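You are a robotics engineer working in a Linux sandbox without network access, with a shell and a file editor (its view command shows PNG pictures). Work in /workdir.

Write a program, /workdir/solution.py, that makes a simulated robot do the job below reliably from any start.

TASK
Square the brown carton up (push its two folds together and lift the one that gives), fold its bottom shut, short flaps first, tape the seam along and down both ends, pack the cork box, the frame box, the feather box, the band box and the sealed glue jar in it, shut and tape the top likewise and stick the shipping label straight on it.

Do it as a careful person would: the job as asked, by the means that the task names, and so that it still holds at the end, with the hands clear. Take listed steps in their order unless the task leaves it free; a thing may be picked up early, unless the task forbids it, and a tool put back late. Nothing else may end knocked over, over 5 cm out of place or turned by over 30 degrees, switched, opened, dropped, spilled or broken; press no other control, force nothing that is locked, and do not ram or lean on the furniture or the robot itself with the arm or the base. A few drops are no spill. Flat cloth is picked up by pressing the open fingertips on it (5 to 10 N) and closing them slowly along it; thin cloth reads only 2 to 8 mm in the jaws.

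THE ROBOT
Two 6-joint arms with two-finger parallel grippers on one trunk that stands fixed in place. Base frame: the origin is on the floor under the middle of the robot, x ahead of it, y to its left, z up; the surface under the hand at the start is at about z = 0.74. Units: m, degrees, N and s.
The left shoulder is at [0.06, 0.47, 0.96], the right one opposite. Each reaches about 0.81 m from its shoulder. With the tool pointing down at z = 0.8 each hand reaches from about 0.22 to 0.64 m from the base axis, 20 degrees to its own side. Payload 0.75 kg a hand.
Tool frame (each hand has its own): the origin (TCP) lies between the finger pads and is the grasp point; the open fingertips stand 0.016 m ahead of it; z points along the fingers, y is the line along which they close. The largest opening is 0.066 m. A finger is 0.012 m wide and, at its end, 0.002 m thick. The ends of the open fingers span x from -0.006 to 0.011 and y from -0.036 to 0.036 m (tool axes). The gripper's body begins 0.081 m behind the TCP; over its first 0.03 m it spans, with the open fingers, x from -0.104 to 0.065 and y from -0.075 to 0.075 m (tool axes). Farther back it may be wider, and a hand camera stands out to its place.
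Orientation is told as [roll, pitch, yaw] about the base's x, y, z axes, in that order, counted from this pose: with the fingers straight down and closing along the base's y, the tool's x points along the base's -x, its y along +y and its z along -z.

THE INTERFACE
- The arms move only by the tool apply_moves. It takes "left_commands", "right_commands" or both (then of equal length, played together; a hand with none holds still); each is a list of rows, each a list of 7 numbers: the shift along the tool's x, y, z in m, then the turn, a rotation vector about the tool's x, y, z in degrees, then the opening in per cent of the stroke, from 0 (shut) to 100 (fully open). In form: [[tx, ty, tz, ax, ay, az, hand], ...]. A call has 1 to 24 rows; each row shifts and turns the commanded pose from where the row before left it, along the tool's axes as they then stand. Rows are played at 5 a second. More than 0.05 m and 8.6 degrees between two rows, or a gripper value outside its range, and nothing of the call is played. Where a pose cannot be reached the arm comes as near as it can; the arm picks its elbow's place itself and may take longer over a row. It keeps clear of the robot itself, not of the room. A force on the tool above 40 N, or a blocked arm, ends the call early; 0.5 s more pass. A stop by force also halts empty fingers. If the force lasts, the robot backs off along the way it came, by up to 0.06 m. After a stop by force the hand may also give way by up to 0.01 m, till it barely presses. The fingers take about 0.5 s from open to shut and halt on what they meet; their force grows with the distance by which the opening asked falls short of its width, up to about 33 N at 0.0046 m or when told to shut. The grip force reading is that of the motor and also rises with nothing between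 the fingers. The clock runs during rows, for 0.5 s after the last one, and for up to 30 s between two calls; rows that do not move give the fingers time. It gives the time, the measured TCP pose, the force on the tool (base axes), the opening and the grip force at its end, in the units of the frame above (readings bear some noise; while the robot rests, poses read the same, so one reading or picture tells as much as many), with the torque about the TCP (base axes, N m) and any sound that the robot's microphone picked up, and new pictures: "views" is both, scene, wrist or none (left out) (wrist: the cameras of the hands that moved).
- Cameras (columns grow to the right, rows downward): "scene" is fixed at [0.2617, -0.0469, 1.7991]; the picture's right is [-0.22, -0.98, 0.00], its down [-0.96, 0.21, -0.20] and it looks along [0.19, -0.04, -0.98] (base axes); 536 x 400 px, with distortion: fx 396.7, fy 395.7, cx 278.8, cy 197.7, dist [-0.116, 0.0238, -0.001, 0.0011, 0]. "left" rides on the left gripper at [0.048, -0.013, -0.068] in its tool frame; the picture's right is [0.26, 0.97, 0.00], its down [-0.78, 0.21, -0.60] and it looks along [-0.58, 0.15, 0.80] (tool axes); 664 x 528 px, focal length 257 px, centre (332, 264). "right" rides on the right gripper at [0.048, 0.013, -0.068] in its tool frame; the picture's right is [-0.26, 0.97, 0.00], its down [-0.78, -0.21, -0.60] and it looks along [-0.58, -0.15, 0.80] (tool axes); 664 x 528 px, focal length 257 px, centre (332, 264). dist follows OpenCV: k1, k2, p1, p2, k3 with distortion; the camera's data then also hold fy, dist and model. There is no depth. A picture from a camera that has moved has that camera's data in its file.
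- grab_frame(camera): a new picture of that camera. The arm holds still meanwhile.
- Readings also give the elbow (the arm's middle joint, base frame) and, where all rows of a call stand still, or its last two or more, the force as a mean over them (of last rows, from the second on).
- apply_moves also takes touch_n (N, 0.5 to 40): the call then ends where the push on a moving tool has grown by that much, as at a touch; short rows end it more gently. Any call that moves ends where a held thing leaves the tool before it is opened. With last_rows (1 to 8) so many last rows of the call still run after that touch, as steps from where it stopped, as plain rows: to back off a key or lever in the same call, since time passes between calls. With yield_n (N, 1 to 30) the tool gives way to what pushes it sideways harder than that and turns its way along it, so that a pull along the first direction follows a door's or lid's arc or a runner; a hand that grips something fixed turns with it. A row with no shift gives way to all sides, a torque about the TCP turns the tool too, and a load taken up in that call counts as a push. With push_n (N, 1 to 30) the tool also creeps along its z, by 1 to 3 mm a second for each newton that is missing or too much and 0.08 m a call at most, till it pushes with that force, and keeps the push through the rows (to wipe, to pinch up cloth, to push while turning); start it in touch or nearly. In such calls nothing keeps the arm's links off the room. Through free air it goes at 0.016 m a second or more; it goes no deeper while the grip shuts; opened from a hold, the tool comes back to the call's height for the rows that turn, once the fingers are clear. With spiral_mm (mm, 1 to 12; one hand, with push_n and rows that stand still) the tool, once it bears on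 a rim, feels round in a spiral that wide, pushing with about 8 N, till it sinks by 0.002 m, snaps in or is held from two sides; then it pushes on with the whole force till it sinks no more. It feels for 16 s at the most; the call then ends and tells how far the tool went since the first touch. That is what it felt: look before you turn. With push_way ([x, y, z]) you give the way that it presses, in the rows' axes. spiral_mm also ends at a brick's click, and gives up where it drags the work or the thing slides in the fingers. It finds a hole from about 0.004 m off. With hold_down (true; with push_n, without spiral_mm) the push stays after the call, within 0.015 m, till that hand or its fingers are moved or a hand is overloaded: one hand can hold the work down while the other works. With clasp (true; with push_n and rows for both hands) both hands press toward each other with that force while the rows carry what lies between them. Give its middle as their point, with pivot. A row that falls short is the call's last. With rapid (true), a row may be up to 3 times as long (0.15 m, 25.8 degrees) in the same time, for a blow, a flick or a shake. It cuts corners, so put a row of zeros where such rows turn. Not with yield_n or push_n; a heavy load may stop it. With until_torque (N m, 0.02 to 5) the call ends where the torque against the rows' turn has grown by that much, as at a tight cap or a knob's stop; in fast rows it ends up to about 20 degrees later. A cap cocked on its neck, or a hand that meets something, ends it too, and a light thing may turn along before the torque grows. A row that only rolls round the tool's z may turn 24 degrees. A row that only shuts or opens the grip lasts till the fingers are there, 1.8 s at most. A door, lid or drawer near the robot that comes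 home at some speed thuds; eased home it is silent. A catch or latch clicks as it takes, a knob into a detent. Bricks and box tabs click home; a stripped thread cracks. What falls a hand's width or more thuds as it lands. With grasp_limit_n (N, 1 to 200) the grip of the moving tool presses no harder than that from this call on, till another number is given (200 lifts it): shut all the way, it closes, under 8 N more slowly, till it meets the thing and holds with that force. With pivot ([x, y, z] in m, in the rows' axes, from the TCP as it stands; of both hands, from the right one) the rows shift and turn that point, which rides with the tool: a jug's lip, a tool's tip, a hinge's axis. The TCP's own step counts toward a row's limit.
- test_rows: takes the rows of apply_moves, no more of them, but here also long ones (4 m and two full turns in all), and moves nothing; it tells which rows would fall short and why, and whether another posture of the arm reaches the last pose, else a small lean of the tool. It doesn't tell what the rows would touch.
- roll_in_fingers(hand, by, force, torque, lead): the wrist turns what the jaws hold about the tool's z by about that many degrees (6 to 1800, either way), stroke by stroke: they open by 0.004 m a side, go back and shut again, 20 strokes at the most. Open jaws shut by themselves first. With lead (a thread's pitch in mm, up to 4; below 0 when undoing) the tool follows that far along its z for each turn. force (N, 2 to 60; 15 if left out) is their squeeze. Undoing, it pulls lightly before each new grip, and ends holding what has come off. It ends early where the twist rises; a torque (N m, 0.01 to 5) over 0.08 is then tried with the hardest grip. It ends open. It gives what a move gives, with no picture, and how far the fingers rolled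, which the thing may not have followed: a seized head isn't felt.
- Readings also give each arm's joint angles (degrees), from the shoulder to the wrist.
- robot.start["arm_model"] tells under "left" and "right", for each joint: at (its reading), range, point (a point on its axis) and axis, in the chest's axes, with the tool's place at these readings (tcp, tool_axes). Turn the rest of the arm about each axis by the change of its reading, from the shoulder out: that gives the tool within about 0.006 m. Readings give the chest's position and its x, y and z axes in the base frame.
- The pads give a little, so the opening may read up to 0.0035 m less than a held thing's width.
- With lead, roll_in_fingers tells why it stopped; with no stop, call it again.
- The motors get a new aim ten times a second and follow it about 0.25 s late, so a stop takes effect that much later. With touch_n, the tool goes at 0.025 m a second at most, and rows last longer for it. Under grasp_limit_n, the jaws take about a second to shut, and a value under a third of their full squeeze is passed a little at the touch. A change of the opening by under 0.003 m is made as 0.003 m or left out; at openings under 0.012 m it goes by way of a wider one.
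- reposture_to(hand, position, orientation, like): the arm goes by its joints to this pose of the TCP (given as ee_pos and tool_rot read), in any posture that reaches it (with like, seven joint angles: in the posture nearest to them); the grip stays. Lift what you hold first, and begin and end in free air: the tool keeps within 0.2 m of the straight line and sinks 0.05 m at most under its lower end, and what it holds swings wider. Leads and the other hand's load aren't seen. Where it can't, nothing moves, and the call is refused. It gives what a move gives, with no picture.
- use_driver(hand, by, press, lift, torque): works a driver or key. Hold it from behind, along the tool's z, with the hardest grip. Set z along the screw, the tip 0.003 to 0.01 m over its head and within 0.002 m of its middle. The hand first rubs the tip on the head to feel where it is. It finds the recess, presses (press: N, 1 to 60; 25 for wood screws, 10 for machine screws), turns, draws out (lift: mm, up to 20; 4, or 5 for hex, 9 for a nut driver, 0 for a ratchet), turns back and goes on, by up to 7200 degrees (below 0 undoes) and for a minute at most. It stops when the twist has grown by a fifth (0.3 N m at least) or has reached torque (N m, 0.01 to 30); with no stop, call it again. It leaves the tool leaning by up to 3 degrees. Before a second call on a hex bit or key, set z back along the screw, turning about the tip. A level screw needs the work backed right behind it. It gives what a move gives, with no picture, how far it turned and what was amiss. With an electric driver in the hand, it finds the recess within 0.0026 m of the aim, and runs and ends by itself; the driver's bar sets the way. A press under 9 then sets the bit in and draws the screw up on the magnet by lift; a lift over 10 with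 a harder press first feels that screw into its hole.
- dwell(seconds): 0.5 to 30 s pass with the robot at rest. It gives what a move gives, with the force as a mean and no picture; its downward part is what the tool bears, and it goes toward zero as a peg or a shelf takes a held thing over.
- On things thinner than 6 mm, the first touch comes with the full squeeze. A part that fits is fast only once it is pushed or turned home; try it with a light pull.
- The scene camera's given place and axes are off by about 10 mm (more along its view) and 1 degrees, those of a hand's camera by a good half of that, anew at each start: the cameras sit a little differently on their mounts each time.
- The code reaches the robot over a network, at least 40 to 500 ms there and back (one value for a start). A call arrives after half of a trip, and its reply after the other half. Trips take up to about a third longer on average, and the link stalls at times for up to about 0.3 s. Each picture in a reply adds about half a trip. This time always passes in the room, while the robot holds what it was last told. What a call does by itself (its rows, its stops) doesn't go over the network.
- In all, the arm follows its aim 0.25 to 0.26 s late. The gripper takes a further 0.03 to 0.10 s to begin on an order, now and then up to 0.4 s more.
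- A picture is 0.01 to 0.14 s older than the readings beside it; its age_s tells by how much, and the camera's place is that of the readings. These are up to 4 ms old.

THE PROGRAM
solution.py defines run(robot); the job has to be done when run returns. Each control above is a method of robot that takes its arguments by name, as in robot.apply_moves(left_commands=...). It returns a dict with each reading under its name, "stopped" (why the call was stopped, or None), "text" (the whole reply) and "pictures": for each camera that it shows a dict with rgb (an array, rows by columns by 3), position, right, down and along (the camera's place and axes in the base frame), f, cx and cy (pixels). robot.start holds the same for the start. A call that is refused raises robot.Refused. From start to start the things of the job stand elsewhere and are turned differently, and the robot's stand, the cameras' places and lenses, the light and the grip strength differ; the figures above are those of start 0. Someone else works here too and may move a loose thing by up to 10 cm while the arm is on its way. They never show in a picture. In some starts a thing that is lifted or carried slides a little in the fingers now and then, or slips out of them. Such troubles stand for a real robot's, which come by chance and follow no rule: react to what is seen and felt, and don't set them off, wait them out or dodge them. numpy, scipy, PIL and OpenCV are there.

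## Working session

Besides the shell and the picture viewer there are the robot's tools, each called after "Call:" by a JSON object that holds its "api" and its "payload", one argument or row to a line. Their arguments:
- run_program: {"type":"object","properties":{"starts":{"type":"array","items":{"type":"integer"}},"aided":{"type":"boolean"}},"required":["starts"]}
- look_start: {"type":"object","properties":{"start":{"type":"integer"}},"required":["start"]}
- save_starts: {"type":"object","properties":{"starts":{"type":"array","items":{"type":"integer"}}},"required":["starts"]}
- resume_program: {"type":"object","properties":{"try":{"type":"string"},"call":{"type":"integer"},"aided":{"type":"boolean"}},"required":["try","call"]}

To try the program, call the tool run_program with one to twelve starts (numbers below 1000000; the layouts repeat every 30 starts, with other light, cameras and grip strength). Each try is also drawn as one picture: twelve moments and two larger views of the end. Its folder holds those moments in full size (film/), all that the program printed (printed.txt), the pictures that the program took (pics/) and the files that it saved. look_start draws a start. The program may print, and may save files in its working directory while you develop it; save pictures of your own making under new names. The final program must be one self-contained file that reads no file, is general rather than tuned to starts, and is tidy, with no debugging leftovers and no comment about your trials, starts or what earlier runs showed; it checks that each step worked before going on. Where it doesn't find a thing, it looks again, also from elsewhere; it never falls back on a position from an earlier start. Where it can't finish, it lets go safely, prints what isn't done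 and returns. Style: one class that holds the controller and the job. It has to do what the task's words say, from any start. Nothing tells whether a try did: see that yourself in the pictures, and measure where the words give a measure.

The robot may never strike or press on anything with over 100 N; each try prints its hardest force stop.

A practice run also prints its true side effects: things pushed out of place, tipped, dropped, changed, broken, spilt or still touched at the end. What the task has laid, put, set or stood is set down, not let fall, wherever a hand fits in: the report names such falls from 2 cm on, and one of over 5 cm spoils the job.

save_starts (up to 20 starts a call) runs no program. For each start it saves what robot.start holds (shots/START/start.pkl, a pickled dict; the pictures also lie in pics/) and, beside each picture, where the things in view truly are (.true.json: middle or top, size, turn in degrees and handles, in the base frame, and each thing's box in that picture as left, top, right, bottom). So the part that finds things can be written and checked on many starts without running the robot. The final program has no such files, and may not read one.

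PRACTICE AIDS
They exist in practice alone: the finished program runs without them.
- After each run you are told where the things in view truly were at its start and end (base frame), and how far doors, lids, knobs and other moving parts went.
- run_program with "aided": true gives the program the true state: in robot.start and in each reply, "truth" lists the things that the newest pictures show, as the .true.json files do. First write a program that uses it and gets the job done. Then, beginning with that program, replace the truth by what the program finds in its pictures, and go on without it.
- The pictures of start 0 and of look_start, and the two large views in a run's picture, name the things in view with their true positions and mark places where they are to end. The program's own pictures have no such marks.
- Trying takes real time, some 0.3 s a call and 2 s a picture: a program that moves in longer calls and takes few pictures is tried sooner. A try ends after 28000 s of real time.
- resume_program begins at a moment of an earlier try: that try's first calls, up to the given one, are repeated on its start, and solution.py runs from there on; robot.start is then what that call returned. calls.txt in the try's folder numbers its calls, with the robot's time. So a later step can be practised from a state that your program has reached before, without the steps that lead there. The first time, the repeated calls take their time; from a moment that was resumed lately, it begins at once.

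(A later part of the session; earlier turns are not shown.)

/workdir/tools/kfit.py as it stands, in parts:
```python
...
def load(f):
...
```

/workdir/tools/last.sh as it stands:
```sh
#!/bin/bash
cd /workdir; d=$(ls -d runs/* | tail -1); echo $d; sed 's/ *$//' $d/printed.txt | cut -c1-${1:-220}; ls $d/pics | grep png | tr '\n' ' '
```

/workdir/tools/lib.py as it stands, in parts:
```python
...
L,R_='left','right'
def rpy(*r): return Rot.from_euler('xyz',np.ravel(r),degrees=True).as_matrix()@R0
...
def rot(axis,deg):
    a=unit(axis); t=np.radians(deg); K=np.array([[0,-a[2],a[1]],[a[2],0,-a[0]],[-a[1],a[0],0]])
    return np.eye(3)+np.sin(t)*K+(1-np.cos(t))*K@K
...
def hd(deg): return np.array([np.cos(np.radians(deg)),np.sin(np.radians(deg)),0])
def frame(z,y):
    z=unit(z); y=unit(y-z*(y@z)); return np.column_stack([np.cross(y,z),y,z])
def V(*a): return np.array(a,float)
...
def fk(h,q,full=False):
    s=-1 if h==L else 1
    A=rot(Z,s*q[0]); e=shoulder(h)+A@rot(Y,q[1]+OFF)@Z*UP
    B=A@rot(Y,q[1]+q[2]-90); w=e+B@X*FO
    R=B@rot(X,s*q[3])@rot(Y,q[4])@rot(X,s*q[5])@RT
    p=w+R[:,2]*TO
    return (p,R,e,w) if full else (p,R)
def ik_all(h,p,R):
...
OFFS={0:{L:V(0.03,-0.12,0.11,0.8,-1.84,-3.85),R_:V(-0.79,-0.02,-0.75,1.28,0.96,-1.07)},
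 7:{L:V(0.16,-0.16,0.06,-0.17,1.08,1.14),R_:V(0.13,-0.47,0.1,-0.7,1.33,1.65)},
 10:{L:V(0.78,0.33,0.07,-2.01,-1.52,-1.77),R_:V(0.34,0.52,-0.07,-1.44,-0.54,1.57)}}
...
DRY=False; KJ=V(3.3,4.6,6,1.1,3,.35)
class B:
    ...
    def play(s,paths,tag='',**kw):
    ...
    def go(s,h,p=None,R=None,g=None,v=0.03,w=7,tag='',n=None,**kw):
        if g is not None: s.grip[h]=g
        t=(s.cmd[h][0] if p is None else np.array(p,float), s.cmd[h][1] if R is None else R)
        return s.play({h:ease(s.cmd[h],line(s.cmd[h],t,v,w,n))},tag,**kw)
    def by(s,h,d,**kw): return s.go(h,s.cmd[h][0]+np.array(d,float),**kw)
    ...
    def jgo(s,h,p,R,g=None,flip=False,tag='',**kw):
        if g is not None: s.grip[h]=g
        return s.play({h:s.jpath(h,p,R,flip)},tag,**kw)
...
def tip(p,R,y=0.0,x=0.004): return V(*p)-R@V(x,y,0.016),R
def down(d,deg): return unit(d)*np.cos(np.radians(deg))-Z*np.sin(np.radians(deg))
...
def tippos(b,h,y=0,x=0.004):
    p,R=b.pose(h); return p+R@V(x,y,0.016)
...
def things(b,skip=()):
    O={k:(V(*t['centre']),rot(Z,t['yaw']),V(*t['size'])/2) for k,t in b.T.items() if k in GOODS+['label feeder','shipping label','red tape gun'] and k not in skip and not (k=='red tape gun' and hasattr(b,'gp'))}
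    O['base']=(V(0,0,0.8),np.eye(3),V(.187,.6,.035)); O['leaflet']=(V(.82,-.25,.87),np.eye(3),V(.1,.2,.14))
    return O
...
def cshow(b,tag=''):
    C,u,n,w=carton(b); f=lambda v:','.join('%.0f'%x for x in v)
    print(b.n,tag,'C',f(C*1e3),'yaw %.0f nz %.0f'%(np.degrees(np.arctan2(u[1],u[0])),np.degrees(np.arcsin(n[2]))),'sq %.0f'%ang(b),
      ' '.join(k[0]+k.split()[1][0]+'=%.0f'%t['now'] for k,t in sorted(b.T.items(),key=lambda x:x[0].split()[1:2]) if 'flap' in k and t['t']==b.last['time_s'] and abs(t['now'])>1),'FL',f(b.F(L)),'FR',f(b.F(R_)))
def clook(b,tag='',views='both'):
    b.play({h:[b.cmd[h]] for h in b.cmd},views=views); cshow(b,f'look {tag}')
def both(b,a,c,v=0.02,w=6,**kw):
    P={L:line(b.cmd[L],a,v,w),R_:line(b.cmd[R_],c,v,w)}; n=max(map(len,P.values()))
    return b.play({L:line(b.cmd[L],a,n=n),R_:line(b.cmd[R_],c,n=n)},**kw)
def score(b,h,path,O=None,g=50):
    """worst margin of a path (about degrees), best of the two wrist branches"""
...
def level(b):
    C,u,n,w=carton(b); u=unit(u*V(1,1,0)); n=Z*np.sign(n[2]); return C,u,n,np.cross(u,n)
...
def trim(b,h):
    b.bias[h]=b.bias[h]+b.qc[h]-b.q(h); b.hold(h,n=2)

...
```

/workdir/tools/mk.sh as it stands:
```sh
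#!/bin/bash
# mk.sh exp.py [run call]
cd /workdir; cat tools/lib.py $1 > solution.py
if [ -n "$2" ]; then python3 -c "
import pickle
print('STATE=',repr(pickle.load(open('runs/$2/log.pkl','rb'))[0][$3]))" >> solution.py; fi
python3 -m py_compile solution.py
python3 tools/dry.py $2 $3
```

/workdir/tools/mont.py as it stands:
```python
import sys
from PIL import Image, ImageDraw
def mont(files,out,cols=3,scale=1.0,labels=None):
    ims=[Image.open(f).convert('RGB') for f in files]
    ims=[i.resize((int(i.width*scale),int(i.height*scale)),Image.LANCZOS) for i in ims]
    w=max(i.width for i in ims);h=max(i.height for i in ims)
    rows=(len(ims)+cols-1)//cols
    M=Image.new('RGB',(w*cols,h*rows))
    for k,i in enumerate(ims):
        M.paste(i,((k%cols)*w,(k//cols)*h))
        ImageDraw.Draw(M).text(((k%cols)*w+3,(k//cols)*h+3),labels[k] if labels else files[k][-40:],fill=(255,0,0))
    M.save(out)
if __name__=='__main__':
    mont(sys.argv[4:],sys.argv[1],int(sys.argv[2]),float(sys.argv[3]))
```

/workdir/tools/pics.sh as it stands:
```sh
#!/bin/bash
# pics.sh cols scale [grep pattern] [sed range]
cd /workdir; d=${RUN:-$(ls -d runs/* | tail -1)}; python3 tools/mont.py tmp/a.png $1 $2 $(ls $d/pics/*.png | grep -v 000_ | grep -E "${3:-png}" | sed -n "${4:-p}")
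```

View /workdir/tmp/a.png

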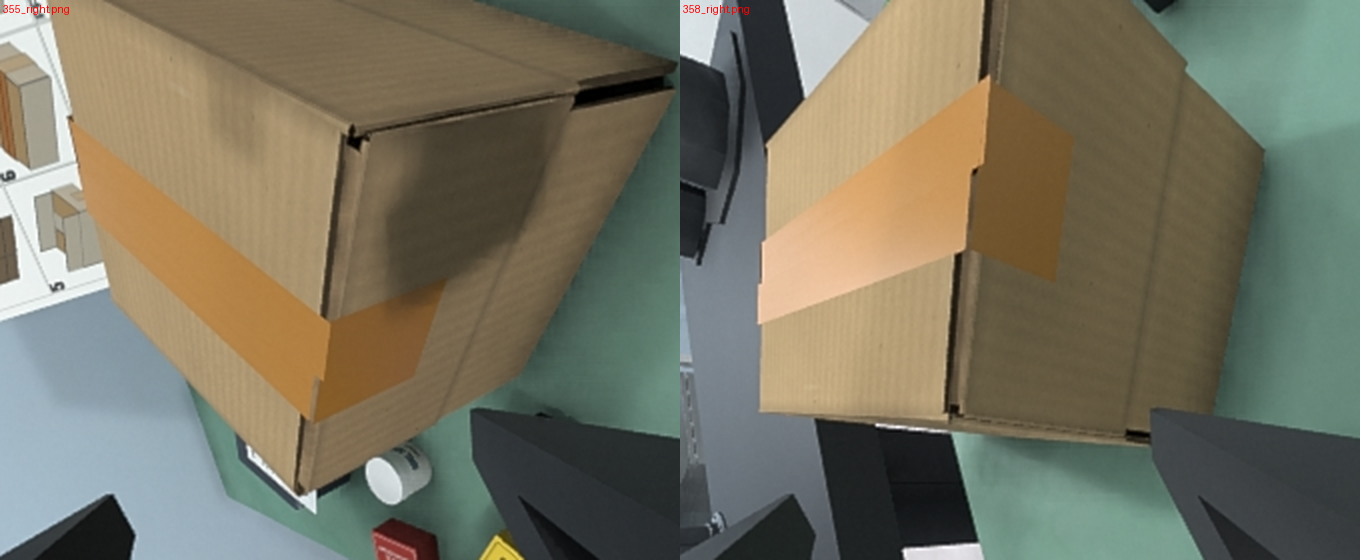

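```bash
cd /workdir; cat exp/e23.py exp/e24.py; cat >> tools/lib.py <<'EOF'
def clasp_pose(C,Rc,h,e,k,d=0.02,gap=0):
    u,n,w=Rc.T; s=1 if h==L else -1
    R=frame(-s*u*np.cos(np.radians(e))+n*np.sin(np.radians(e)),k*s*w)
    return tip(C+s*u*(0.1085+gap+0.005*abs(np.sin(np.radians(e))))+d*n,R)
def flip_path(C,th,Cf,thf,C1,th1,sg,e0=45,e1=40):
    ax=lambda th,r:(lambda u,n:np.column_stack([u,n,np.cross(u,n)]))(hd(th),rot(hd(th),r)@-Z)
    K=[(*C,th,0,e0),(*(C+0.03*Z),th,0,e0),(*Cf,thf,0,20),(*Cf,thf,sg*180,-20),(*(C1+.04*Z),th1,sg*180,-e1),(*C1,th1,sg*180,-e1)]; K=np.array(K); P=[K[0]]
    for a,c in zip(K,K[1:]):
        n=int(np.ceil(max(np.linalg.norm(c[:3]-a[:3])/0.008,np.abs(c-a)[3:].max()/3.5))); P+=list(np.linspace(a,c,n+1)[1:])
    return [(p[:3],ax(p[3],p[4]),p[5]) for p in P]
EOF
cat > exp/e42.py <<'EOF'
def main(b):
    b.verbose=False
    C,u,n,w=level(b); th=np.degrees(np.arctan2(u[1],u[0])); O=things(b); best=[]
    for sg in (1,-1):
        P=flip_path(C,th,V(.38,-.1,.96),100,V(.37,-.17,.796),100,sg)
        S={h:max((score(b,h,[clasp_pose(c,R,h,e,k) for c,R,e in P[::3]],O,100),k) for k in (1,-1)) for h in (L,R_)}; print(sg,S); best.append((min(s[0][0] for s in S.values()),sg,S,P))
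    _,sg,S,P=max(best); c,R,e=P[0]
    for h in (R_,L):
        p,Rh=clasp_pose(c,R,h,e,S[h][1],gap=0.012); b.by(h,0.05*Z); b.jgo(h,p+0.12*Z,Rh,g=100,flip=S[h][0][1]); b.go(h,p,v=0.02); trim(b,h)
    both(b,*[clasp_pose(c,R,h,e,S[h][1]) for h in (L,R_)],v=0.003); clook(b)
    F=12; b.force[L]=-F*u; b.force[R_]=F*u; b.play({h:[b.cmd[h]]*5 for h in (L,R_)}); clook(b)
    for i in range(1,len(P),12):
        b.play({h:[clasp_pose(c,R,h,e,S[h][1])+(100,R[:,0]*F*(-1 if h==L else 1)) for c,R,e in P[i:i+12]] for h in (L,R_)},views='scene'); cshow(b)
    b.force[L]=0*u; b.force[R_]=0*u; b.play({h:[b.cmd[h]]*5 for h in (L,R_)}); c,R,e=P[-1]
    both(b,*[clasp_pose(c,R,h,e,S[h][1],gap=0.03) for h in (L,R_)],v=0.01); clook(b)
EOF
V=1 tools/mk.sh exp/e42.py 060_start0 309 | grep -v " C "
```

```text
def main(b):
    b.verbose=False
    C,u,n,w=level(b); D={L:u,R_:-u}
    def at(h,a,r=0.055,el=None):
        d=D[h]; H=C-0.1067*d+0.047*Z; e=Z*np.cos(np.radians(a))+d*np.sin(np.radians(a)); o=Z*np.sin(np.radians(a))-d*np.cos(np.radians(a))
        return tip(H+r*e+0.005*o,frame(down(d,el or max(45,a-70)),np.cross(Z,d)))
    for h in D: b.by(h,-0.09*D[h],g=0); b.jgo(h,*at(h,-25))
    for top in (30,60,90,110,125):
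        b.play({h:[at(h,a) for a in np.arange(-20,top+1,5)] for h in D}); clook(b,top,views='scene')
        b.play({h:[at(h,a) for a in np.arange(top,-21,-10)] for h in D}); cshow(b)
        b.hold(R_,n=24); cshow(b)
    clook(b)
def main(b):
    b.verbose=False
    C,u,n,w=level(b); D={L:u,R_:-u}
    for h in (R_,L):
        C,u,n,w=level(b); d=D[h]; H=C-0.1067*d+0.047*Z; R=frame(down(w,80),-u)
        P=[tip(H+0.022*d+0.005*w+z*Z,rot(np.cross(d,Z),a)@R) for z,a in ((0.07,20),(0.0,5),(-0.03,0))]
        b.by(h,0.05*Z); b.jgo(h,*P[0],g=100); b.go(h,*P[1],v=0.008); b.go(h,*P[2],v=0.008); clook(b)
        for g in (70,50,35,25):
            b.go(h,P[2][0]-0.022*d+d*(0.033*g/100-0.003),g=g,n=3); cshow(b,'g%d %.1f'%(g,b.last[h+'_grip_width']*1e3))
        clook(b); b.hold(h,60,2); b.go(h,*P[1]); b.go(h,*P[0]); b.by(h,-0.1*d); clook(b)
DRY 1 {'left': ((np.float64(-52.7820451347555), False), 1), 'right': ((-99, False), 1)}
DRY -1 {'left': ((np.float64(3.5220608382345167), True), -1), 'right': ((-99, False), 1)}
DRY ERR RuntimeError('no ik right [ 0.5357 -0.1235  0.9767] []') [174, 398, 156, 149]
DRY 
DRY 
```

```bash
cd /workdir; cat > tmp/s2.py <<'EOF'
import sys; sys.path.insert(0,'/workdir/tools')
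from lib import *
class b: qc={h:np.zeros(6) for h in (L,R_)}
C=V(.376,-.125,.868)
for sg in (1,-1):
  for k in (1,-1):
    P=flip_path(C,148,V(.40,-.05,.96),95,V(.38,-.12,.796),100,sg)
    for h in (L,R_):
        path=[clasp_pose(c,R,h,e,k) for c,R,e in P[::2]]
        s=score(b,h,path); print(sg,k,h,s)
        for t in path[::6]+path[-1:]:
            Q=ik_all(h,*t); print('   ',Q[int(s[1])].round() if Q else None, 'bigcam up' if t[1][2,0]<0 else '')
EOF
python3 tmp/s2.py | awk '/^[-0-9]/{if(NR>1)print ""; print; next}{printf "%s", $0}' | sed 's/\. */ /g; s/  */ /g; s/bigcam up/U/g'
```

```text
1 1 left (np float64(-53 89522717438972), False)
 [ 79 34 91 -61 36 -88 ] [ 60 16 119 -172 12 -6 ] [ 32 23 113 103 55 60 ] [ 32 27 115 113 68 90 ] [ 35 24 122 126 68 124 ] U [ 37 16 123 126 53 171 ] U [ 34 15 111 96 47 -121 ] U [ 45 23 108 91 30 -114 ] U [ 50 34 103 97 23 -118 ] U [ 50 34 103 97 23 -118 ] U
1 1 right (np float64(-11 233712487349571), True)
 [ 21 59 44 -144 -105 -127 ] [ 15 38 79 -126 -88 -121 ] [ 16 24 110 -98 -74 -118 ] [ 15 28 112 -90 -84 -85 ] [ 16 24 120 -80 -83 -48 ] U [ 17 16 122 -81 -72 -0 ] U [ 17 16 110 -100 -69 58 ] U [ 13 20 113 -113 -65 54 ] U [ 12 28 114 -116 -58 46 ] U [ 12 28 114 -116 -58 46 ] U
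1 -1 left (np float64(-53 886389997724855), False)
 [ 78 34 90 -59 37 90 ] U [ 60 15 118 -172 11 173 ] U [ 32 22 112 102 55 -119 ] U [ 32 27 114 112 68 -88 ] U [ 34 25 120 125 68 -55 ] [ 36 17 122 126 54 -10 ] [ 34 15 112 97 48 57 ] [ 44 23 109 94 31 63 ] [ 49 34 105 100 23 59 ] [ 49 34 105 100 23 59 ] 
1 -1 right (np float64(8 951450102063298), False)
 [ 21 57 46 36 105 -127 ] U [ 16 37 79 54 88 -120 ] U [ 16 24 110 82 74 -117 ] U [ 15 29 111 90 84 -84 ] U [ 15 25 118 100 83 -48 ] [ 16 18 121 99 72 -1 ] [ 16 17 110 80 69 57 ] [ 13 21 113 67 65 53 ] [ 11 29 114 64 58 44 ] [ 11 29 114 64 58 44 ] 
-1 1 left (np float64(-53 89522717438972), False)
 [ 79 34 91 -61 36 -88 ] [ 60 16 119 -172 12 -6 ] [ 34 21 117 113 49 26 ] [ 33 26 117 125 61 -26 ] [ 30 29 110 116 69 -62 ] U [ 29 25 106 102 65 -90 ] U [ 34 15 111 96 47 -121 ] U [ 45 23 108 91 30 -114 ] U [ 50 34 103 97 23 -118 ] U [ 50 34 103 97 23 -118 ] U
-1 1 right (np float64(8 14237180291484), False)
 [ 21 59 44 36 105 53 ] [15 38 79 54 88 59 ] [ 16 22 115 89 68 31 ] [ 15 28 114 100 77 -18 ] [ 14 31 106 95 85 -55 ] U [ 14 28 102 85 83 -87 ] U [ 17 16 110 80 69 -122 ] U [ 13 20 113 67 65 -126 ] U [ 12 28 114 64 58 -134 ] U [ 12 28 114 64 58 -134 ] U
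-1 -1 left (np float64(0 6135932822024488), True)
 [ 78 34 90 121 -37 -90 ] U [ 60 15 118 8 -11 -7 ] U [ 34 20 116 -68 -49 27 ] U [ 34 25 118 -54 -61 -26 ] U [ 30 29 112 -63 -69 -63 ] [ 29 25 108 -77 -65 -92 ] [ 34 15 112 -83 -48 -123 ] [ 44 23 109 -86 -31 -117 ] [ 49 34 105 -80 -23 -121 ] [ 49 34 105 -80 -23 -121 ] 
-1 -1 right (np float64(-9 963418447145319), True)
 [ 21 57 46 -144 -105 53 ] U [ 16 37 79 -126 -88 60 ] U [ 16 21 115 -91 -68 32 ] U [ 15 26 116 -79 -76 -18 ] U [ 14 31 108 -84 -85 -56 ] [ 14 27 103 -95 -83 -88 ] [ 16 17 110 -100 -69 -123 ] [ 13 21 113 -113 -65 -127 ] [ 11 29 114 -116 -58 -136 ] [ 11 29 114 -116 -58 -136 ] 
```

```bash
cd /workdir; python3 - <<'EOF'
s=open('tools/lib.py').read()
s=s.replace("K=[(*C,th,0,e0),(*(C+0.03*Z),th,0,e0),(*Cf,thf,0,20),(*Cf,thf,sg*180,-20),(*(C1+.04*Z),th1,sg*180,-e1),(*C1,th1,sg*180,-e1)]","K=[(*C,th,0,e0),(*(C+0.03*Z),th,0,e0-5),(*(C+0.05*Z-.02*X),th-10,0,20),(*Cf,thf,0,5),(*Cf,thf,sg*180,-5),(*(C1+.08*Z),th1-5,sg*180,-20),(*(C1+.03*Z),th1,sg*180,-e1),(*C1,th1,sg*180,-e1)]")
open('tools/lib.py','w').write(s)
s=open('exp/e42.py').read()
s=s.replace("V(.38,-.1,.96),100,V(.37,-.17,.796),100","V(.38,-.08,.96),115,V(.37,-.13,.796),140")
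s=s.replace("    C,u,n,w=level(b); th=","""    C,u,n,w=level(b); b.by(R_,.1*Z); b.jgo(R_,V(.4,-.4,1.05),rpy(0,0,0)); d=w*np.sign(-w[1]); Rl=frame(down(d,55),np.cross(Z,d)); p=C-0.085*d-0.03*Z
    b.jgo(L,*tip(p+.12*Z-0.02*d,Rl),g=100); b.go(L,*tip(p-.01*d,Rl)); b.go(L,*tip(p+0.08*d,Rl),v=0.008); b.by(L,-0.03*d); b.by(L,0.15*Z); clook(b)
    C,u,n,w=level(b)
    if DRY: C=C+0.078*d
    th=""")
open('exp/e42.py','w').write(s)
EOF
V=1 tools/mk.sh exp/e42.py 060_start0 309 | grep -v " C "
```

```text
DRY ERR RuntimeError('unreachable  left row 3 [ 0.4363 -0.0191  0.9736] None') [174, 393, 145, 144, 102]
DRY 
DRY 
```

```bash
cd /workdir; python3 - <<'EOF'
s=open('exp/e42.py').read()
s=s.replace("Rl=frame(down(d,55),np.cross(Z,d)); p=C-0.085*d-0.03*Z","Rl=frame(down(hd(-70),40),hd(20)); p=C-0.085*d+0.0*Z").replace("p+.12*Z-0.02*d,Rl),g=100","p+.12*Z-0.02*d,Rl),g=0")
open('exp/e42.py','w').write(s)
EOF
V=1 tools/mk.sh exp/e42.py 060_start0 309 | grep -v " C "
```

```text
DRY 1 {'left': ((np.float64(-51.96408706669281), False), 1), 'right': ((np.float64(2.882448738758786), False), -1)}
DRY -1 {'left': ((np.float64(-51.96408706669281), False), 1), 'right': ((np.float64(1.7608292821960339), False), 1)}
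DRY ERR RuntimeError('no ik right [ 0.4918 -0.1883  0.9824] []') [174, 402, 156, 149]
DRY 
DRY 
```

```bash
cd /workdir; cat > tmp/s2.py <<'EOF'
import sys; sys.path.insert(0,'/workdir/tools')
from lib import *
class b: qc={h:np.zeros(6) for h in (L,R_)}
C=V(.376,-.125,.868)
for sg,h,k,br in ((1,L,1,1),(1,L,-1,1),(-1,L,-1,1),(-1,L,1,1),(1,R_,-1,0),(-1,R_,1,0)):
        P=flip_path(C,148,V(.38,-.08,.96),115,V(.37,-.13,.796),140,sg)
        path=[clasp_pose(c,R,h,e,k) for c,R,e in P[::2]]
        print(sg,k,h,' '.join(','.join('%.0f'%x for x in ik_all(h,*t)[br][2:])+('U' if t[1][2,0]<0 else '') for t in path[::4]+path[-1:]))
EOF
python3 tmp/s2.py
```

```text
1 1 left 91,119,-36,92 106,77,-38,129 127,10,-49,175 129,-13,-58,-156 129,-12,-60,-129 129,-9,-61,-103 129,-6,-59,-76U 129,-5,-55,-49U 129,-8,-50,-19U 127,-10,-46,6U 119,32,-39,-20U 105,77,-30,-55U 99,95,-27,-70U
1 -1 left 90,121,-37,-90U 105,78,-38,-53U 126,10,-47,-6U 129,-14,-57,24U 129,-13,-59,52U 129,-11,-61,78U 129,-8,-59,104 129,-7,-56,132 129,-9,-52,161 128,-9,-48,-174 119,31,-40,161 106,75,-31,128 101,92,-28,113
-1 -1 left 90,121,-37,-90U 105,78,-38,-53U 126,10,-47,-6U 129,-11,-56,-12U 128,-11,-59,-40U 128,-14,-60,-66U 128,-17,-60,-92 128,-19,-57,-118 128,-18,-52,-145 128,-9,-48,-174 119,31,-40,161 106,75,-31,128 101,92,-28,113
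-1 1 left 91,119,-36,92 106,77,-38,129 127,10,-49,175 129,-12,-58,168 128,-12,-60,141 128,-15,-61,115 127,-18,-59,89U 127,-20,-56,63U 127,-19,-51,36U 127,-10,-46,6U 119,32,-39,-20U 105,77,-30,-55U 99,95,-27,-70U
1 -1 right 46,36,105,-127U 55,51,110,-125U 81,70,101,-128U 90,78,98,-114U 92,79,100,-87U 94,80,100,-60U 95,81,100,-33 96,81,98,-4 94,80,97,26 88,76,98,53 71,63,105,54 61,47,103,52 62,40,96,49
-1 1 right 44,36,105,53 55,51,110,55 81,70,101,51 90,79,96,31 87,82,97,5 85,83,99,-21 83,82,100,-47U 83,81,101,-73U 85,79,100,-100U 88,77,99,-126U 72,63,105,-125U 62,47,103,-128U 63,40,95,-130U
```

```bash
cd /workdir; cat > tmp/s2.py <<'EOF'
import sys; sys.path.insert(0,'/workdir/tools')
from lib import *
class b: qc={h:np.zeros(6) for h in (L,R_)}
C=V(.376,-.125,.868)
for sg,h,k,br in ((1,L,1,0),(1,L,-1,0),(-1,L,-1,0),(-1,L,1,0),(1,R_,-1,0),(-1,R_,1,0)):
        P=flip_path(C,148,V(.34,-.16,.95),136,V(.37,-.15,.796),143,sg)
        path=[clasp_pose(c,R,h,e,k) for c,R,e in P[::2]]
        print(sg,k,h,' '.join(','.join('%.0f'%x for x in ik_all(h,*t)[br][2:])+('U' if t[1][2,0]<0 else '') for t in path[::4]+path[-1:]))
EOF
python3 tmp/s2.py
```

```text
1 1 left 91,-61,36,-88 106,-103,38,-51 107,-129,54,-30 106,-133,57,-4 105,-133,59,24 103,-131,60,49 102,-128,59,74U 103,-125,57,99U 104,-125,54,126U 106,-124,49,143U 104,-117,40,138U 91,-73,32,100U 91,-76,32,103U
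1 -1 left 90,-59,37,90U 105,-102,38,127U 107,-128,53,149U 106,-133,57,176U 106,-133,58,-156U 104,-132,60,-130U 104,-129,60,-105 104,-126,58,-79 105,-126,55,-53 106,-125,49,-36 104,-118,40,-41 92,-75,32,-77 92,-78,32,-74
-1 -1 left 90,-59,37,90U 105,-102,38,127U 107,-128,53,149U 107,-130,58,126U 108,-132,60,100U 109,-134,61,74U 110,-136,59,47 110,-135,56,17 108,-131,53,-14 106,-125,49,-36 104,-118,40,-41 92,-75,32,-77 92,-78,32,-74
-1 1 left 91,-61,36,-88 106,-103,38,-51 107,-129,54,-30 107,-131,59,-53 109,-133,61,-79 110,-136,61,-105 111,-137,59,-133U 110,-136,55,-163U 108,-131,52,165U 106,-124,49,143U 104,-117,40,138U 91,-73,32,100U 91,-76,32,103U
1 -1 right 46,36,105,-127U 55,51,110,-125U 72,63,116,-130U 73,64,119,-106U 75,65,120,-79U 77,66,120,-52U 78,67,120,-23 78,67,119,6 75,66,118,35 69,63,117,53 59,55,112,53 59,38,100,48 59,38,99,47
-1 1 right 44,36,105,53 55,51,110,55 71,63,116,50 71,67,117,26 69,69,118,1 66,71,120,-24 65,71,121,-50U 65,70,122,-77U 69,68,121,-106U 69,63,117,-126U 59,55,112,-127U 60,39,100,-131U 60,38,99,-132U
```

```bash
cd /workdir; sed -i 's/V(.38,-.08,.96),115,V(.37,-.13,.796),140/V(.35,-.16,.95),131,V(.37,-.15,.796),143/; s/b.jgo(h,p+0.12\*Z,Rh/b.jgo(h,p+0.09*Z,Rh/' exp/e42.py; V=1 tools/mk.sh exp/e42.py 060_start0 309 | grep -v " C "
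```

```text
DRY 1 {'left': ((np.float64(-22.96408706669281), False), 1), 'right': ((np.float64(2.882448738758786), False), -1)}
DRY -1 {'left': ((np.float64(-27.552910742570006), True), 1), 'right': ((np.float64(1.7608292821960339), False), 1)}
DRY ERR RuntimeError('no ik right [ 0.4918 -0.1883  0.9524] []') [174, 402, 156, 149]
DRY 
DRY 
```

```bash
cd /workdir; sed -i 's/b.jgo(h,p+0.09\*Z,Rh/b.jgo(h,p+(0.09*Z if h==L else V(-.02,-.09,.03)),Rh/; s/for c,R,e in P\[::3\]\],O,100/for c,R,e in P[::3]],None,100/' exp/e42.py; V=1 tools/mk.sh exp/e42.py 060_start0 309 | grep -v " C "
```

```text
DRY 1 {'left': ((np.float64(21.08309292028024), False), 1), 'right': ((np.float64(2.882448738758786), False), -1)}
DRY -1 {'left': ((np.float64(18.768078790128566), False), -1), 'right': ((np.float64(1.7608292821960339), False), 1)}
DRY ERR clearance 330 (np.float64(-0.012), 'base', 'left')
DRY ERR clearance 331 (np.float64(-0.022), 'base', 'left')
DRY ERR clearance 332 (np.float64(-0.015), 'base', 'left')
DRY ERR clearance 337 (np.float64(-0.013), 'base', 'left')
DRY ERR clearance 338 (np.float64(-0.013), 'base', 'left')
DRY ERR clearance 339 (np.float64(-0.017), 'base', 'left')
DRY ERR clearance 340 (np.float64(-0.017), 'base', 'left')
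DRY 
DRY 
```

```bash
cd /workdir; sed -i 's/V(.35,-.16,.95),131,V(.37,-.15,.796),143,sg/V(.355,-.16,.99),131,V(.385,-.17,.796),133,sg,45,45/' exp/e42.py; sed -i 's/(\*(C+0.05\*Z-.02\*X),th-10,0,20)/(*(C+0.09*Z-.02*X),th-10,0,25)/' tools/lib.py;  V=1 tools/mk.sh exp/e42.py 060_start0 309 | grep -v " C "
```

```text
DRY 1 {'left': ((np.float64(19.31987581983174), False), 1), 'right': ((np.float64(2.882448738758786), False), -1)}
DRY -1 {'left': ((np.float64(18.5960181057188), False), -1), 'right': ((np.float64(1.7608292821960339), False), 1)}
DRY 
DRY 
```

Call:
{"api": "resume_program", "payload": {
  "try": "060_start0",
  "call": 309,
  "aided": true
}}

```text
start 0: the program ran to its end; ended at 720 s after 28 calls; force stops 1, the hardest at 40 N; side effects: order carton front bottom is still touched; picture: runs/061_start0/film.png
truly, at the start (base frame, m): brown carton middle [0.39, -0.174, 0.742], turned -68.0 degrees; cork box middle [0.325, 0.031, 0.753], turned 174.0 degrees; brown carton inside top [0.348, -0.191, 0.818], turned -68.0 degrees; frame box middle [0.448, 0.032, 0.76], turned 171.0 degrees; feather box middle [0.336, 0.216, 0.755], turned 150.0 degrees; band box middle [0.481, 0.24, 0.754], turned 179.0 degrees; sealed glue jar middle [0.467, 0.149, 0.759], turned -27.0 degrees; shipping label middle [0.568, 0.125, 0.815], turned -110.0 degrees; brown carton left bottom flap middle [0.3, -0.178, 0.748], turned to 0.0 degrees (shut 90.0, open 0.0); brown carton left wall middle [0.378, -0.146, 0.748], turned to 2.0 degrees (shut 90.0, open 0.0); brown carton front bottom flap middle [0.307, -0.208, 0.742], turned to 0.0 degrees (shut 90.0, open 0.0); brown carton left top flap middle [0.457, -0.115, 0.748], turned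 to 0.0 degrees (shut 90.0, open 0.0); brown carton front top flap middle [0.472, -0.141, 0.742], turned to 0.0 degrees (shut 90.0, open 0.0); brown carton back bottom flap middle [0.363, -0.347, 0.751], turned to 0.0 degrees (shut 90.0, open 0.0); brown carton back wall middle [0.446, -0.313, 0.751], turned to 178.0 degrees (shut 90.0, open 0.0); label feeder middle [0.593, 0.116, 0.777], turned -110.0 degrees
truly, at the end (base frame, m): brown carton middle [0.413, -0.078, 0.866], turned 140.0 degrees; cork box middle [0.315, 0.128, 0.753], turned 159.0 degrees; brown carton inside top [0.364, -0.137, 0.911], turned 140.0 degrees; frame box middle [0.393, 0.291, 0.76], turned 172.0 degrees; feather box middle [0.336, 0.216, 0.755], turned 150.0 degrees; band box middle [0.481, 0.24, 0.754], turned 179.0 degrees; sealed glue jar middle [0.467, 0.149, 0.759], turned -27.0 degrees; shipping label middle [0.568, 0.125, 0.815], turned -110.0 degrees; brown carton right bottom flap middle [0.308, -0.093, 0.913], turned to 90.7 degrees (shut 90.0, open 0.0); brown carton left wall middle [0.444, -0.204, 0.866], turned to 87.7 degrees (shut 90.0, open 0.0); brown carton left top flap middle [0.444, -0.204, 0.782], turned to -0.7 degrees (shut 90.0, open 0.0); brown carton right wall middle [0.279, -0.068, 0.866], turned to 87.7 degrees (shut 90.0, open 0.0); brown carton back bottom flap middle [0.335, -0.164, 0.917], turned to 90.2 degrees (shut 90.0, open 0.0); brown carton front bottom flap middle [0.389, -0.108, 0.917], turned to 90.4 degrees (shut 90.0, open 0.0); brown carton left bottom flap middle [0.416, -0.178, 0.911], turned to 92.9 degrees (shut 90.0, open 0.0); brown carton back wall middle [0.311, -0.193, 0.866], turned to 92.3 degrees (shut 90.0, open 0.0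)
truly, parts that move: brown carton left bottom flap turns from 90 (shut) to 0 (open) degrees: 0 at the start, 0 to 93.8 on the way, 92.9 at the end; brown carton left wall turns from 90 (shut) to 0 (open) degrees: 2 at the start, 2 to 87.7 on the way, 87.7 at the end; brown carton front bottom flap turns from 90 (shut) to 0 (open) degrees: 0 at the start, 0 to 90.5 on the way, 90.4 at the end; brown carton left top flap turns from 90 (shut) to 0 (open) degrees: 0 at the start, -0.7 to 0 on the way, -0.7 at the end; brown carton front top flap turns from 90 (shut) to 0 (open) degrees: 0 at the start, 0 to 1.8 on the way, 0.9 at the end; brown carton back bottom flap turns from 90 (shut) to 0 (open) degrees: 0 at the start, 0 to 90.3 on the way, 90.2 at the end; brown carton back wall turns from 90 (shut) to 0 (open) degrees: 178 at the start, 92.3 to 178 on the way, 92.3 at the end; brown carton right bottom flap turns from 90 (shut) to 0 (open) degrees: 91 at the start, 90.7 to 91.3 on the way, 90.7 at the end
```

```bash
cd /workdir; tools/last.sh 170 | head -40; tools/pics.sh 4 0.6 scene
```

```text
runs/061_start0
317 look  C 376,-120,868 yaw 149 nz -90 sq 88 lb=94 fb=90 bb=90 rb=91 FL -0,1,-4 FR 7,1,2
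1 {'left': ((np.float64(19.322325903834955), False), 1), 'right': ((np.float64(3.393020640502993), False), -1)}
-1 {'left': ((np.float64(18.596843531479056), False), -1), 'right': ((np.float64(3.5118219722690145), False), 1)}
327 look  C 377,-123,868 yaw 152 nz -90 sq 88 lb=94 fb=90 bb=90 rb=91 FL -3,10,2 FR 16,6,-3
329 look  C 376,-123,869 yaw 152 nz -90 sq 88 lb=94 fb=90 bb=90 rb=91 FL -13,9,-1 FR 2,-11,-1
330  C 361,-112,892 yaw 141 nz -89 sq 88 lb=94 fb=90 bb=90 rb=91 FL -7,-1,-3 FR 19,-4,-3
331  C 359,-127,868 yaw 142 nz -90 sq 88 lb=93 fb=90 bb=90 rb=91 FL -2,4,3 FR -8,-2,3
332  C 359,-127,868 yaw 142 nz -90 sq 88 lb=93 fb=90 bb=90 rb=91 FL 2,-7,-3 FR -9,-2,1
333  C 359,-127,868 yaw 142 nz -90 sq 88 lb=93 fb=90 bb=90 rb=91 FL 2,-8,-5 FR -4,-0,-1
334  C 359,-127,868 yaw 142 nz -90 sq 88 lb=93 fb=90 bb=90 rb=91 FL 0,1,-5 FR 10,2,-2
335  C 359,-127,868 yaw 142 nz -90 sq 88 lb=93 fb=90 bb=90 rb=91 FL -3,6,2 FR -2,-0,2
336  C 363,-132,868 yaw 141 nz -90 sq 88 lb=93 fb=90 bb=90 rb=91 FL -6,10,11 FR -5,-2,2
NOTE 337 ['stops so far: 1, the hardest at 40 N', 'stopped in row 12 (left hand): the force on the tool passed its limit at 40 N (the readings are from after the stop); t
ERR RuntimeError('STOP stopped in row 12 (left hand): the force on the tool passed its limit at 40 N (the readings are from after the stop); the commanded pose is now the

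361_left.png 361_right.png 361_scene.png 369_left.png 369_right.png 369_scene.png 379_left.png 379_right.png 379_scene.png 381_left.png 381_right.png 381_scene.png 382_scene.png 383_scene.png 384_scene.png 385_scene.png 386_scene.png 387_scene.png 388_scene.png 389_scene.png 
```

```bash
cd /workdir; tools/pics.sh 3 0.7 "381_|382_|383_|389_"; python3 - <<'EOF'
import pickle,sys; sys.path.insert(0,'tools')
from lib import *
H=pickle.load(open('runs/061_start0/log.pkl','rb'))[1]
for n,t,r,c in H:
    if 325<=n<=333:
        T={}
        for h in (L,R_):
            p,R=fk(h,np.delete(r[h+'_joint angles'],2)+OFFS[0][h]); T[h]=p+R@V(.004,0,.016); T[h+'c']=c[h][0]+c[h][1]@V(.004,0,.016)
        print(n,np.linalg.norm(T[L]-T[R_]).round(4),np.linalg.norm(T[L+'c']-T[R_+'c']).round(4),(T[L]-T[L+'c'])*1e3,(T[R_]-T[R_+'c'])*1e3)
EOF
```

```text
325 0.245 0.2481 [-0.1811 -0.9145  0.1892] [ -4.9788  -1.435  -18.15  ]
326 0.2268 0.2241 [-0.5859  2.3334 -1.8254] [ 0.6132 -0.9064 -0.9992]
327 0.2269 0.2241 [-0.6258  2.5285 -2.8068] [ 0.6132 -0.9064 -0.9992]
328 0.2248 0.2241 [-1.6325 -1.0958  0.2338] [-1.1937 -1.8276 -2.6078]
329 0.2248 0.2241 [-1.6325 -1.0958  0.2338] [-1.3655 -2.0889 -1.4315]
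330 0.2192 0.2212 [-2.0355 -0.4214 -1.1278] [-3.4752  1.0868 -4.1777]
331 0.199 0.2177 [9.356  3.1313 1.4691] [-10.2429  11.2496  -1.1625]
332 0.198 0.2173 [ 9.0194  2.8495 -1.074 ] [-10.4368  11.7875  -1.0617]
333 0.1976 0.2171 [7.94   2.2886 0.3218] [-10.3271  12.5001  -3.0805]
```

View /workdir/tmp/a.png

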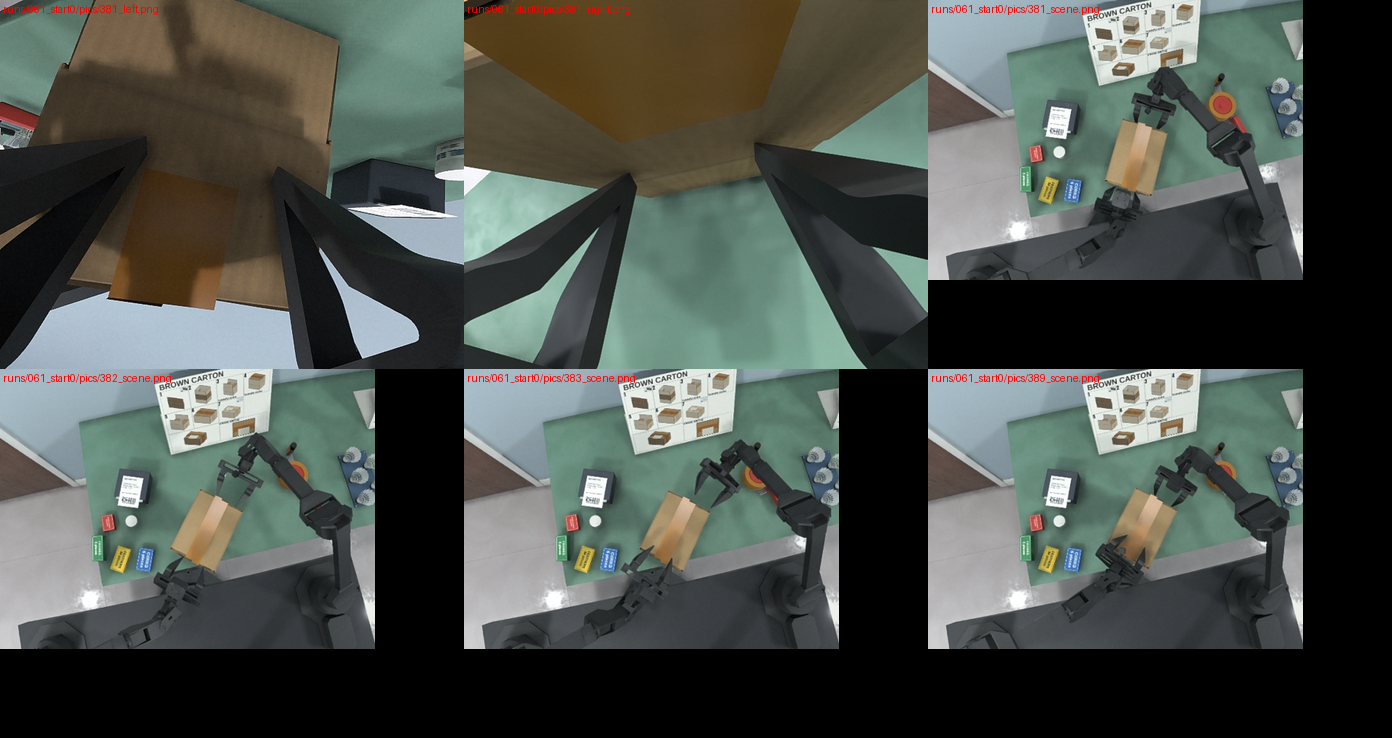

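```bash
cd /workdir; cat > exp/e43.py <<'EOF'
def main(b):
    b.verbose=False
    C,u,n,w=level(b); P0=dict(b.cmd)
    def sh(tag):
        a,c=tippos(b,L),tippos(b,R_); cshow(b,f'{tag} gap {np.linalg.norm(a-c)*1e3:.1f} z {a[2]*1e3:.0f} {c[2]*1e3:.0f}')
    for F in (12,25):
        b.force[L]=-F*u; b.force[R_]=F*u; b.play({h:[b.cmd[h]]*5 for h in (L,R_)}); sh(F)
        for z in (.005,.01,.02,.03,.03,.015,0):
            both(b,*[(P0[h][0]+z*Z,P0[h][1]) for h in (L,R_)],v=.003); sh(z)
EOF
tools/mk.sh exp/e43.py 061_start0 329
```

```text
(no output)
```

Call:
{"api": "resume_program", "payload": {
  "try": "061_start0",
  "call": 329,
  "aided": true
}}

```text
start 0: the program ran to its end; ended at 717 s after 16 calls; force stops 0; side effects: order carton right is still touched; order carton left is still touched; picture: runs/062_start0/film.png
truly, at the start (base frame, m): brown carton middle [0.39, -0.174, 0.742], turned -68.0 degrees; cork box middle [0.325, 0.031, 0.753], turned 174.0 degrees; brown carton inside top [0.348, -0.191, 0.818], turned -68.0 degrees; frame box middle [0.448, 0.032, 0.76], turned 171.0 degrees; feather box middle [0.336, 0.216, 0.755], turned 150.0 degrees; band box middle [0.481, 0.24, 0.754], turned 179.0 degrees; sealed glue jar middle [0.467, 0.149, 0.759], turned -27.0 degrees; shipping label middle [0.568, 0.125, 0.815], turned -110.0 degrees; brown carton left bottom flap middle [0.3, -0.178, 0.748], turned to 0.0 degrees (shut 90.0, open 0.0); brown carton left wall middle [0.378, -0.146, 0.748], turned to 2.0 degrees (shut 90.0, open 0.0); brown carton front bottom flap middle [0.307, -0.208, 0.742], turned to 0.0 degrees (shut 90.0, open 0.0); brown carton left top flap middle [0.457, -0.115, 0.748],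 turned to 0.0 degrees (shut 90.0, open 0.0); brown carton front top flap middle [0.472, -0.141, 0.742], turned to 0.0 degrees (shut 90.0, open 0.0); brown carton back bottom flap middle [0.363, -0.347, 0.751], turned to 0.0 degrees (shut 90.0, open 0.0); brown carton back wall middle [0.446, -0.313, 0.751], turned to 178.0 degrees (shut 90.0, open 0.0); label feeder middle [0.593, 0.116, 0.777], turned -110.0 degrees
truly, at the end (base frame, m): brown carton middle [0.412, -0.055, 0.868], turned 152.0 degrees; cork box middle [0.315, 0.128, 0.753], turned 159.0 degrees; brown carton inside top [0.376, -0.123, 0.912], turned 152.0 degrees; frame box middle [0.393, 0.291, 0.76], turned 172.0 degrees; feather box middle [0.336, 0.216, 0.755], turned 150.0 degrees; band box middle [0.481, 0.24, 0.754], turned 179.0 degrees; sealed glue jar middle [0.467, 0.149, 0.759], turned -27.0 degrees; shipping label middle [0.568, 0.125, 0.815], turned -110.0 degrees; brown carton right wall middle [0.279, -0.071, 0.869], turned to 87.7 degrees (shut 90.0, open 0.0); brown carton left wall middle [0.468, -0.171, 0.866], turned to 87.7 degrees (shut 90.0, open 0.0); brown carton left top flap middle [0.467, -0.171, 0.781], turned to -0.7 degrees (shut 90.0, open 0.0); brown carton right bottom flap middle [0.312, -0.09, 0.915], turned to 90.3 degrees (shut 90.0, open 0.0); brown carton right top flap middle [0.278, -0.071, 0.784], turned to 0.4 degrees (shut 90.0, open 0.0); brown carton left bottom flap middle [0.435, -0.152, 0.911], turned to 93.5 degrees (shut 90.0, open 0.0); brown carton back bottom flap middle [0.353, -0.154, 0.918], turned to 90.2 degrees (shut 90.0, open 0.0); brown carton front bottom flap middle [0.394, -0.089, 0.918], turned to 90.3 degrees (shut 90.0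, open 0.0)
truly, parts that move: brown carton left bottom flap turns from 90 (shut) to 0 (open) degrees: 0 at the start, 0 to 93.6 on the way, 93.5 at the end; brown carton left wall turns from 90 (shut) to 0 (open) degrees: 2 at the start, 2 to 87.7 on the way, 87.7 at the end; brown carton front bottom flap turns from 90 (shut) to 0 (open) degrees: 0 at the start, 0 to 90.4 on the way, 90.3 at the end; brown carton left top flap turns from 90 (shut) to 0 (open) degrees: 0 at the start, -0.7 to 0 on the way, -0.7 at the end; brown carton front top flap turns from 90 (shut) to 0 (open) degrees: 0 at the start, 0 to 1.8 on the way, 0.9 at the end; brown carton back bottom flap turns from 90 (shut) to 0 (open) degrees: 0 at the start, 0 to 90.2 on the way, 90.2 at the end; brown carton back wall turns from 90 (shut) to 0 (open) degrees: 178 at the start, 92.3 to 178 on the way, 92.3 at the end; brown carton back top flap turns from 90 (shut) to 0 (open) degrees: 0.1 at the start, 0.1 to 0.1 on the way, 0.1 at the end
```

```bash
cd /workdir; tools/last.sh 170 | sed 's/sq.*FL/FL/'
```

```text
runs/062_start0
330 12 gap 224.9 z 849 844 C 377,-123,869 yaw 152 nz -90 FL -12,3,-0 FR 22,-4,-0
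331 0.005 gap 225.7 z 852 854 C 377,-123,868 yaw 152 nz -90 FL -10,2,-4 FR 8,-8,-3
332 0.01 gap 225.7 z 856 861 C 377,-123,868 yaw 152 nz -90 FL -9,3,-4 FR 21,-1,-1
333 0.02 gap 225.4 z 866 867 C 377,-123,868 yaw 152 nz -90 FL -10,4,-4 FR 7,-6,-4
334 0.03 gap 225.3 z 874 877 C 376,-123,868 yaw 152 nz -90 FL -10,8,-5 FR 8,-8,-4
335 0.03 gap 224.9 z 874 877 C 376,-123,868 yaw 152 nz -90 FL -10,7,-4 FR 9,-6,-4
336 0.015 gap 224.4 z 865 862 C 377,-123,869 yaw 152 nz -90 FL -12,6,4 FR 15,-6,3
337 0 gap 225.4 z 849 847 C 377,-123,869 yaw 152 nz -90 FL -11,3,3 FR 13,-5,2
338 25 gap 224.1 z 850 845 C 377,-123,870 yaw 152 nz -89 FL -22,13,-1 FR 23,-13,1
339 0.005 gap 224.7 z 851 852 C 376,-123,868 yaw 152 nz -90 FL -20,13,-4 FR 17,-13,-3
340 0.01 gap 224.6 z 855 860 C 376,-123,868 yaw 152 nz -90 FL -18,12,-6 FR 25,-8,-2
341 0.02 gap 224.6 z 865 869 C 376,-123,868 yaw 152 nz -90 FL -21,14,-4 FR 22,-12,-3
342 0.03 gap 224.7 z 873 877 C 377,-123,868 yaw 152 nz -90 FL -21,14,-5 FR 19,-13,-2
343 0.03 gap 224.7 z 875 877 C 377,-123,868 yaw 152 nz -90 FL -21,13,-5 FR 19,-13,-4
344 0.015 gap 224.3 z 865 862 C 378,-124,869 yaw 152 nz -89 FL -22,11,4 FR 25,-13,2
345 0 gap 224.7 z 850 847 C 378,-124,869 yaw 152 nz -89 FL -22,10,3 FR 19,-14,1

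384_left.png 384_right.png 384_scene.png 
```

```bash
cd /workdir; cat > exp/e43.py <<'EOF'
def main(b):
    b.verbose=False
    C,u,n,w=level(b); H=(L,R_)
    def sh(tag):
        a,c=tippos(b,L),tippos(b,R_); cshow(b,f'{tag} gap {np.linalg.norm(a-c)*1e3:.1f} z {a[2]*1e3:.0f} {c[2]*1e3:.0f}')
    def sq(F): b.force[L]=-F*u; b.force[R_]=F*u; b.play({h:[b.cmd[h]]*5 for h in H})
    def test(tag,v):
        P0=dict(b.cmd); sq(18); sh(tag)
        for z in (.03,.03,0):
            both(b,*[(P0[h][0]+z*Z,P0[h][1]) for h in H],v=v); sh(z)
        sq(0)
    test('fast45',0.03)
    Rc=np.column_stack([u,n,w])
    b.by(L,.03*u+.03*Z); b.by(L,.1*Z); p,R=clasp_pose(C,Rc,L,45,-1,0,.02); b.jgo(L,p+.1*Z,R); b.go(L,p)
    both(b,*[clasp_pose(C,Rc,h,45,-1,0) for h in H],v=.005); sq(10)
    Q=rot(Z,-22); C=V(.375,-.17,C[2]); u=Q@u; Rc=Q@Rc; b.force[L]=-10*u; b.force[R_]=10*u
    both(b,*[clasp_pose(C,Rc,h,45,-1,0) for h in H],v=.005,w=2); sq(0); clook(b)
    for e in (25,10,0):
        both(b,*[clasp_pose(C,Rc,h,e,-1,-.015) for h in H],v=.005,w=2); test(f'e{e}',.004)
    clook(b)
EOF
tools/mk.sh exp/e43.py 061_start0 329
```

```text
DRY ERR RuntimeError('unreachable  right row 19 [ 0.4831 -0.1813  0.874 ] [ 22.2008  60.5574  36.6553  34.9481 110.0846 175.2771]') [174, 404, 309, 102]
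```

```bash
cd /workdir; python3 - <<'EOF'
s=open('exp/e43.py').read()
s=s.replace("b.by(L,.03*u+.03*Z); b.by(L,.1*Z); p,R=clasp_pose(C,Rc,L,45,-1,0,.02); b.jgo(L,p+.1*Z,R); b.go(L,p)","b.by(R_,-.015*u); b.by(R_,V(-.02,-.14,.04)); p,R=clasp_pose(C,Rc,R_,45,-1,0,.015); b.jgo(R_,p+V(-.02,-.14,.04),R); b.go(R_,p)")
open('exp/e43.py','w').write(s)
EOF
tools/mk.sh exp/e43.py 061_start0 329
```

```text
DRY ERR RuntimeError('unreachable  right row 6 [ 0.4961 -0.1861  0.8827] [  21.2399   70.2955   16.1101   38.2724  120.4708 -119.0446]') [174, 403, 144, 102]
```

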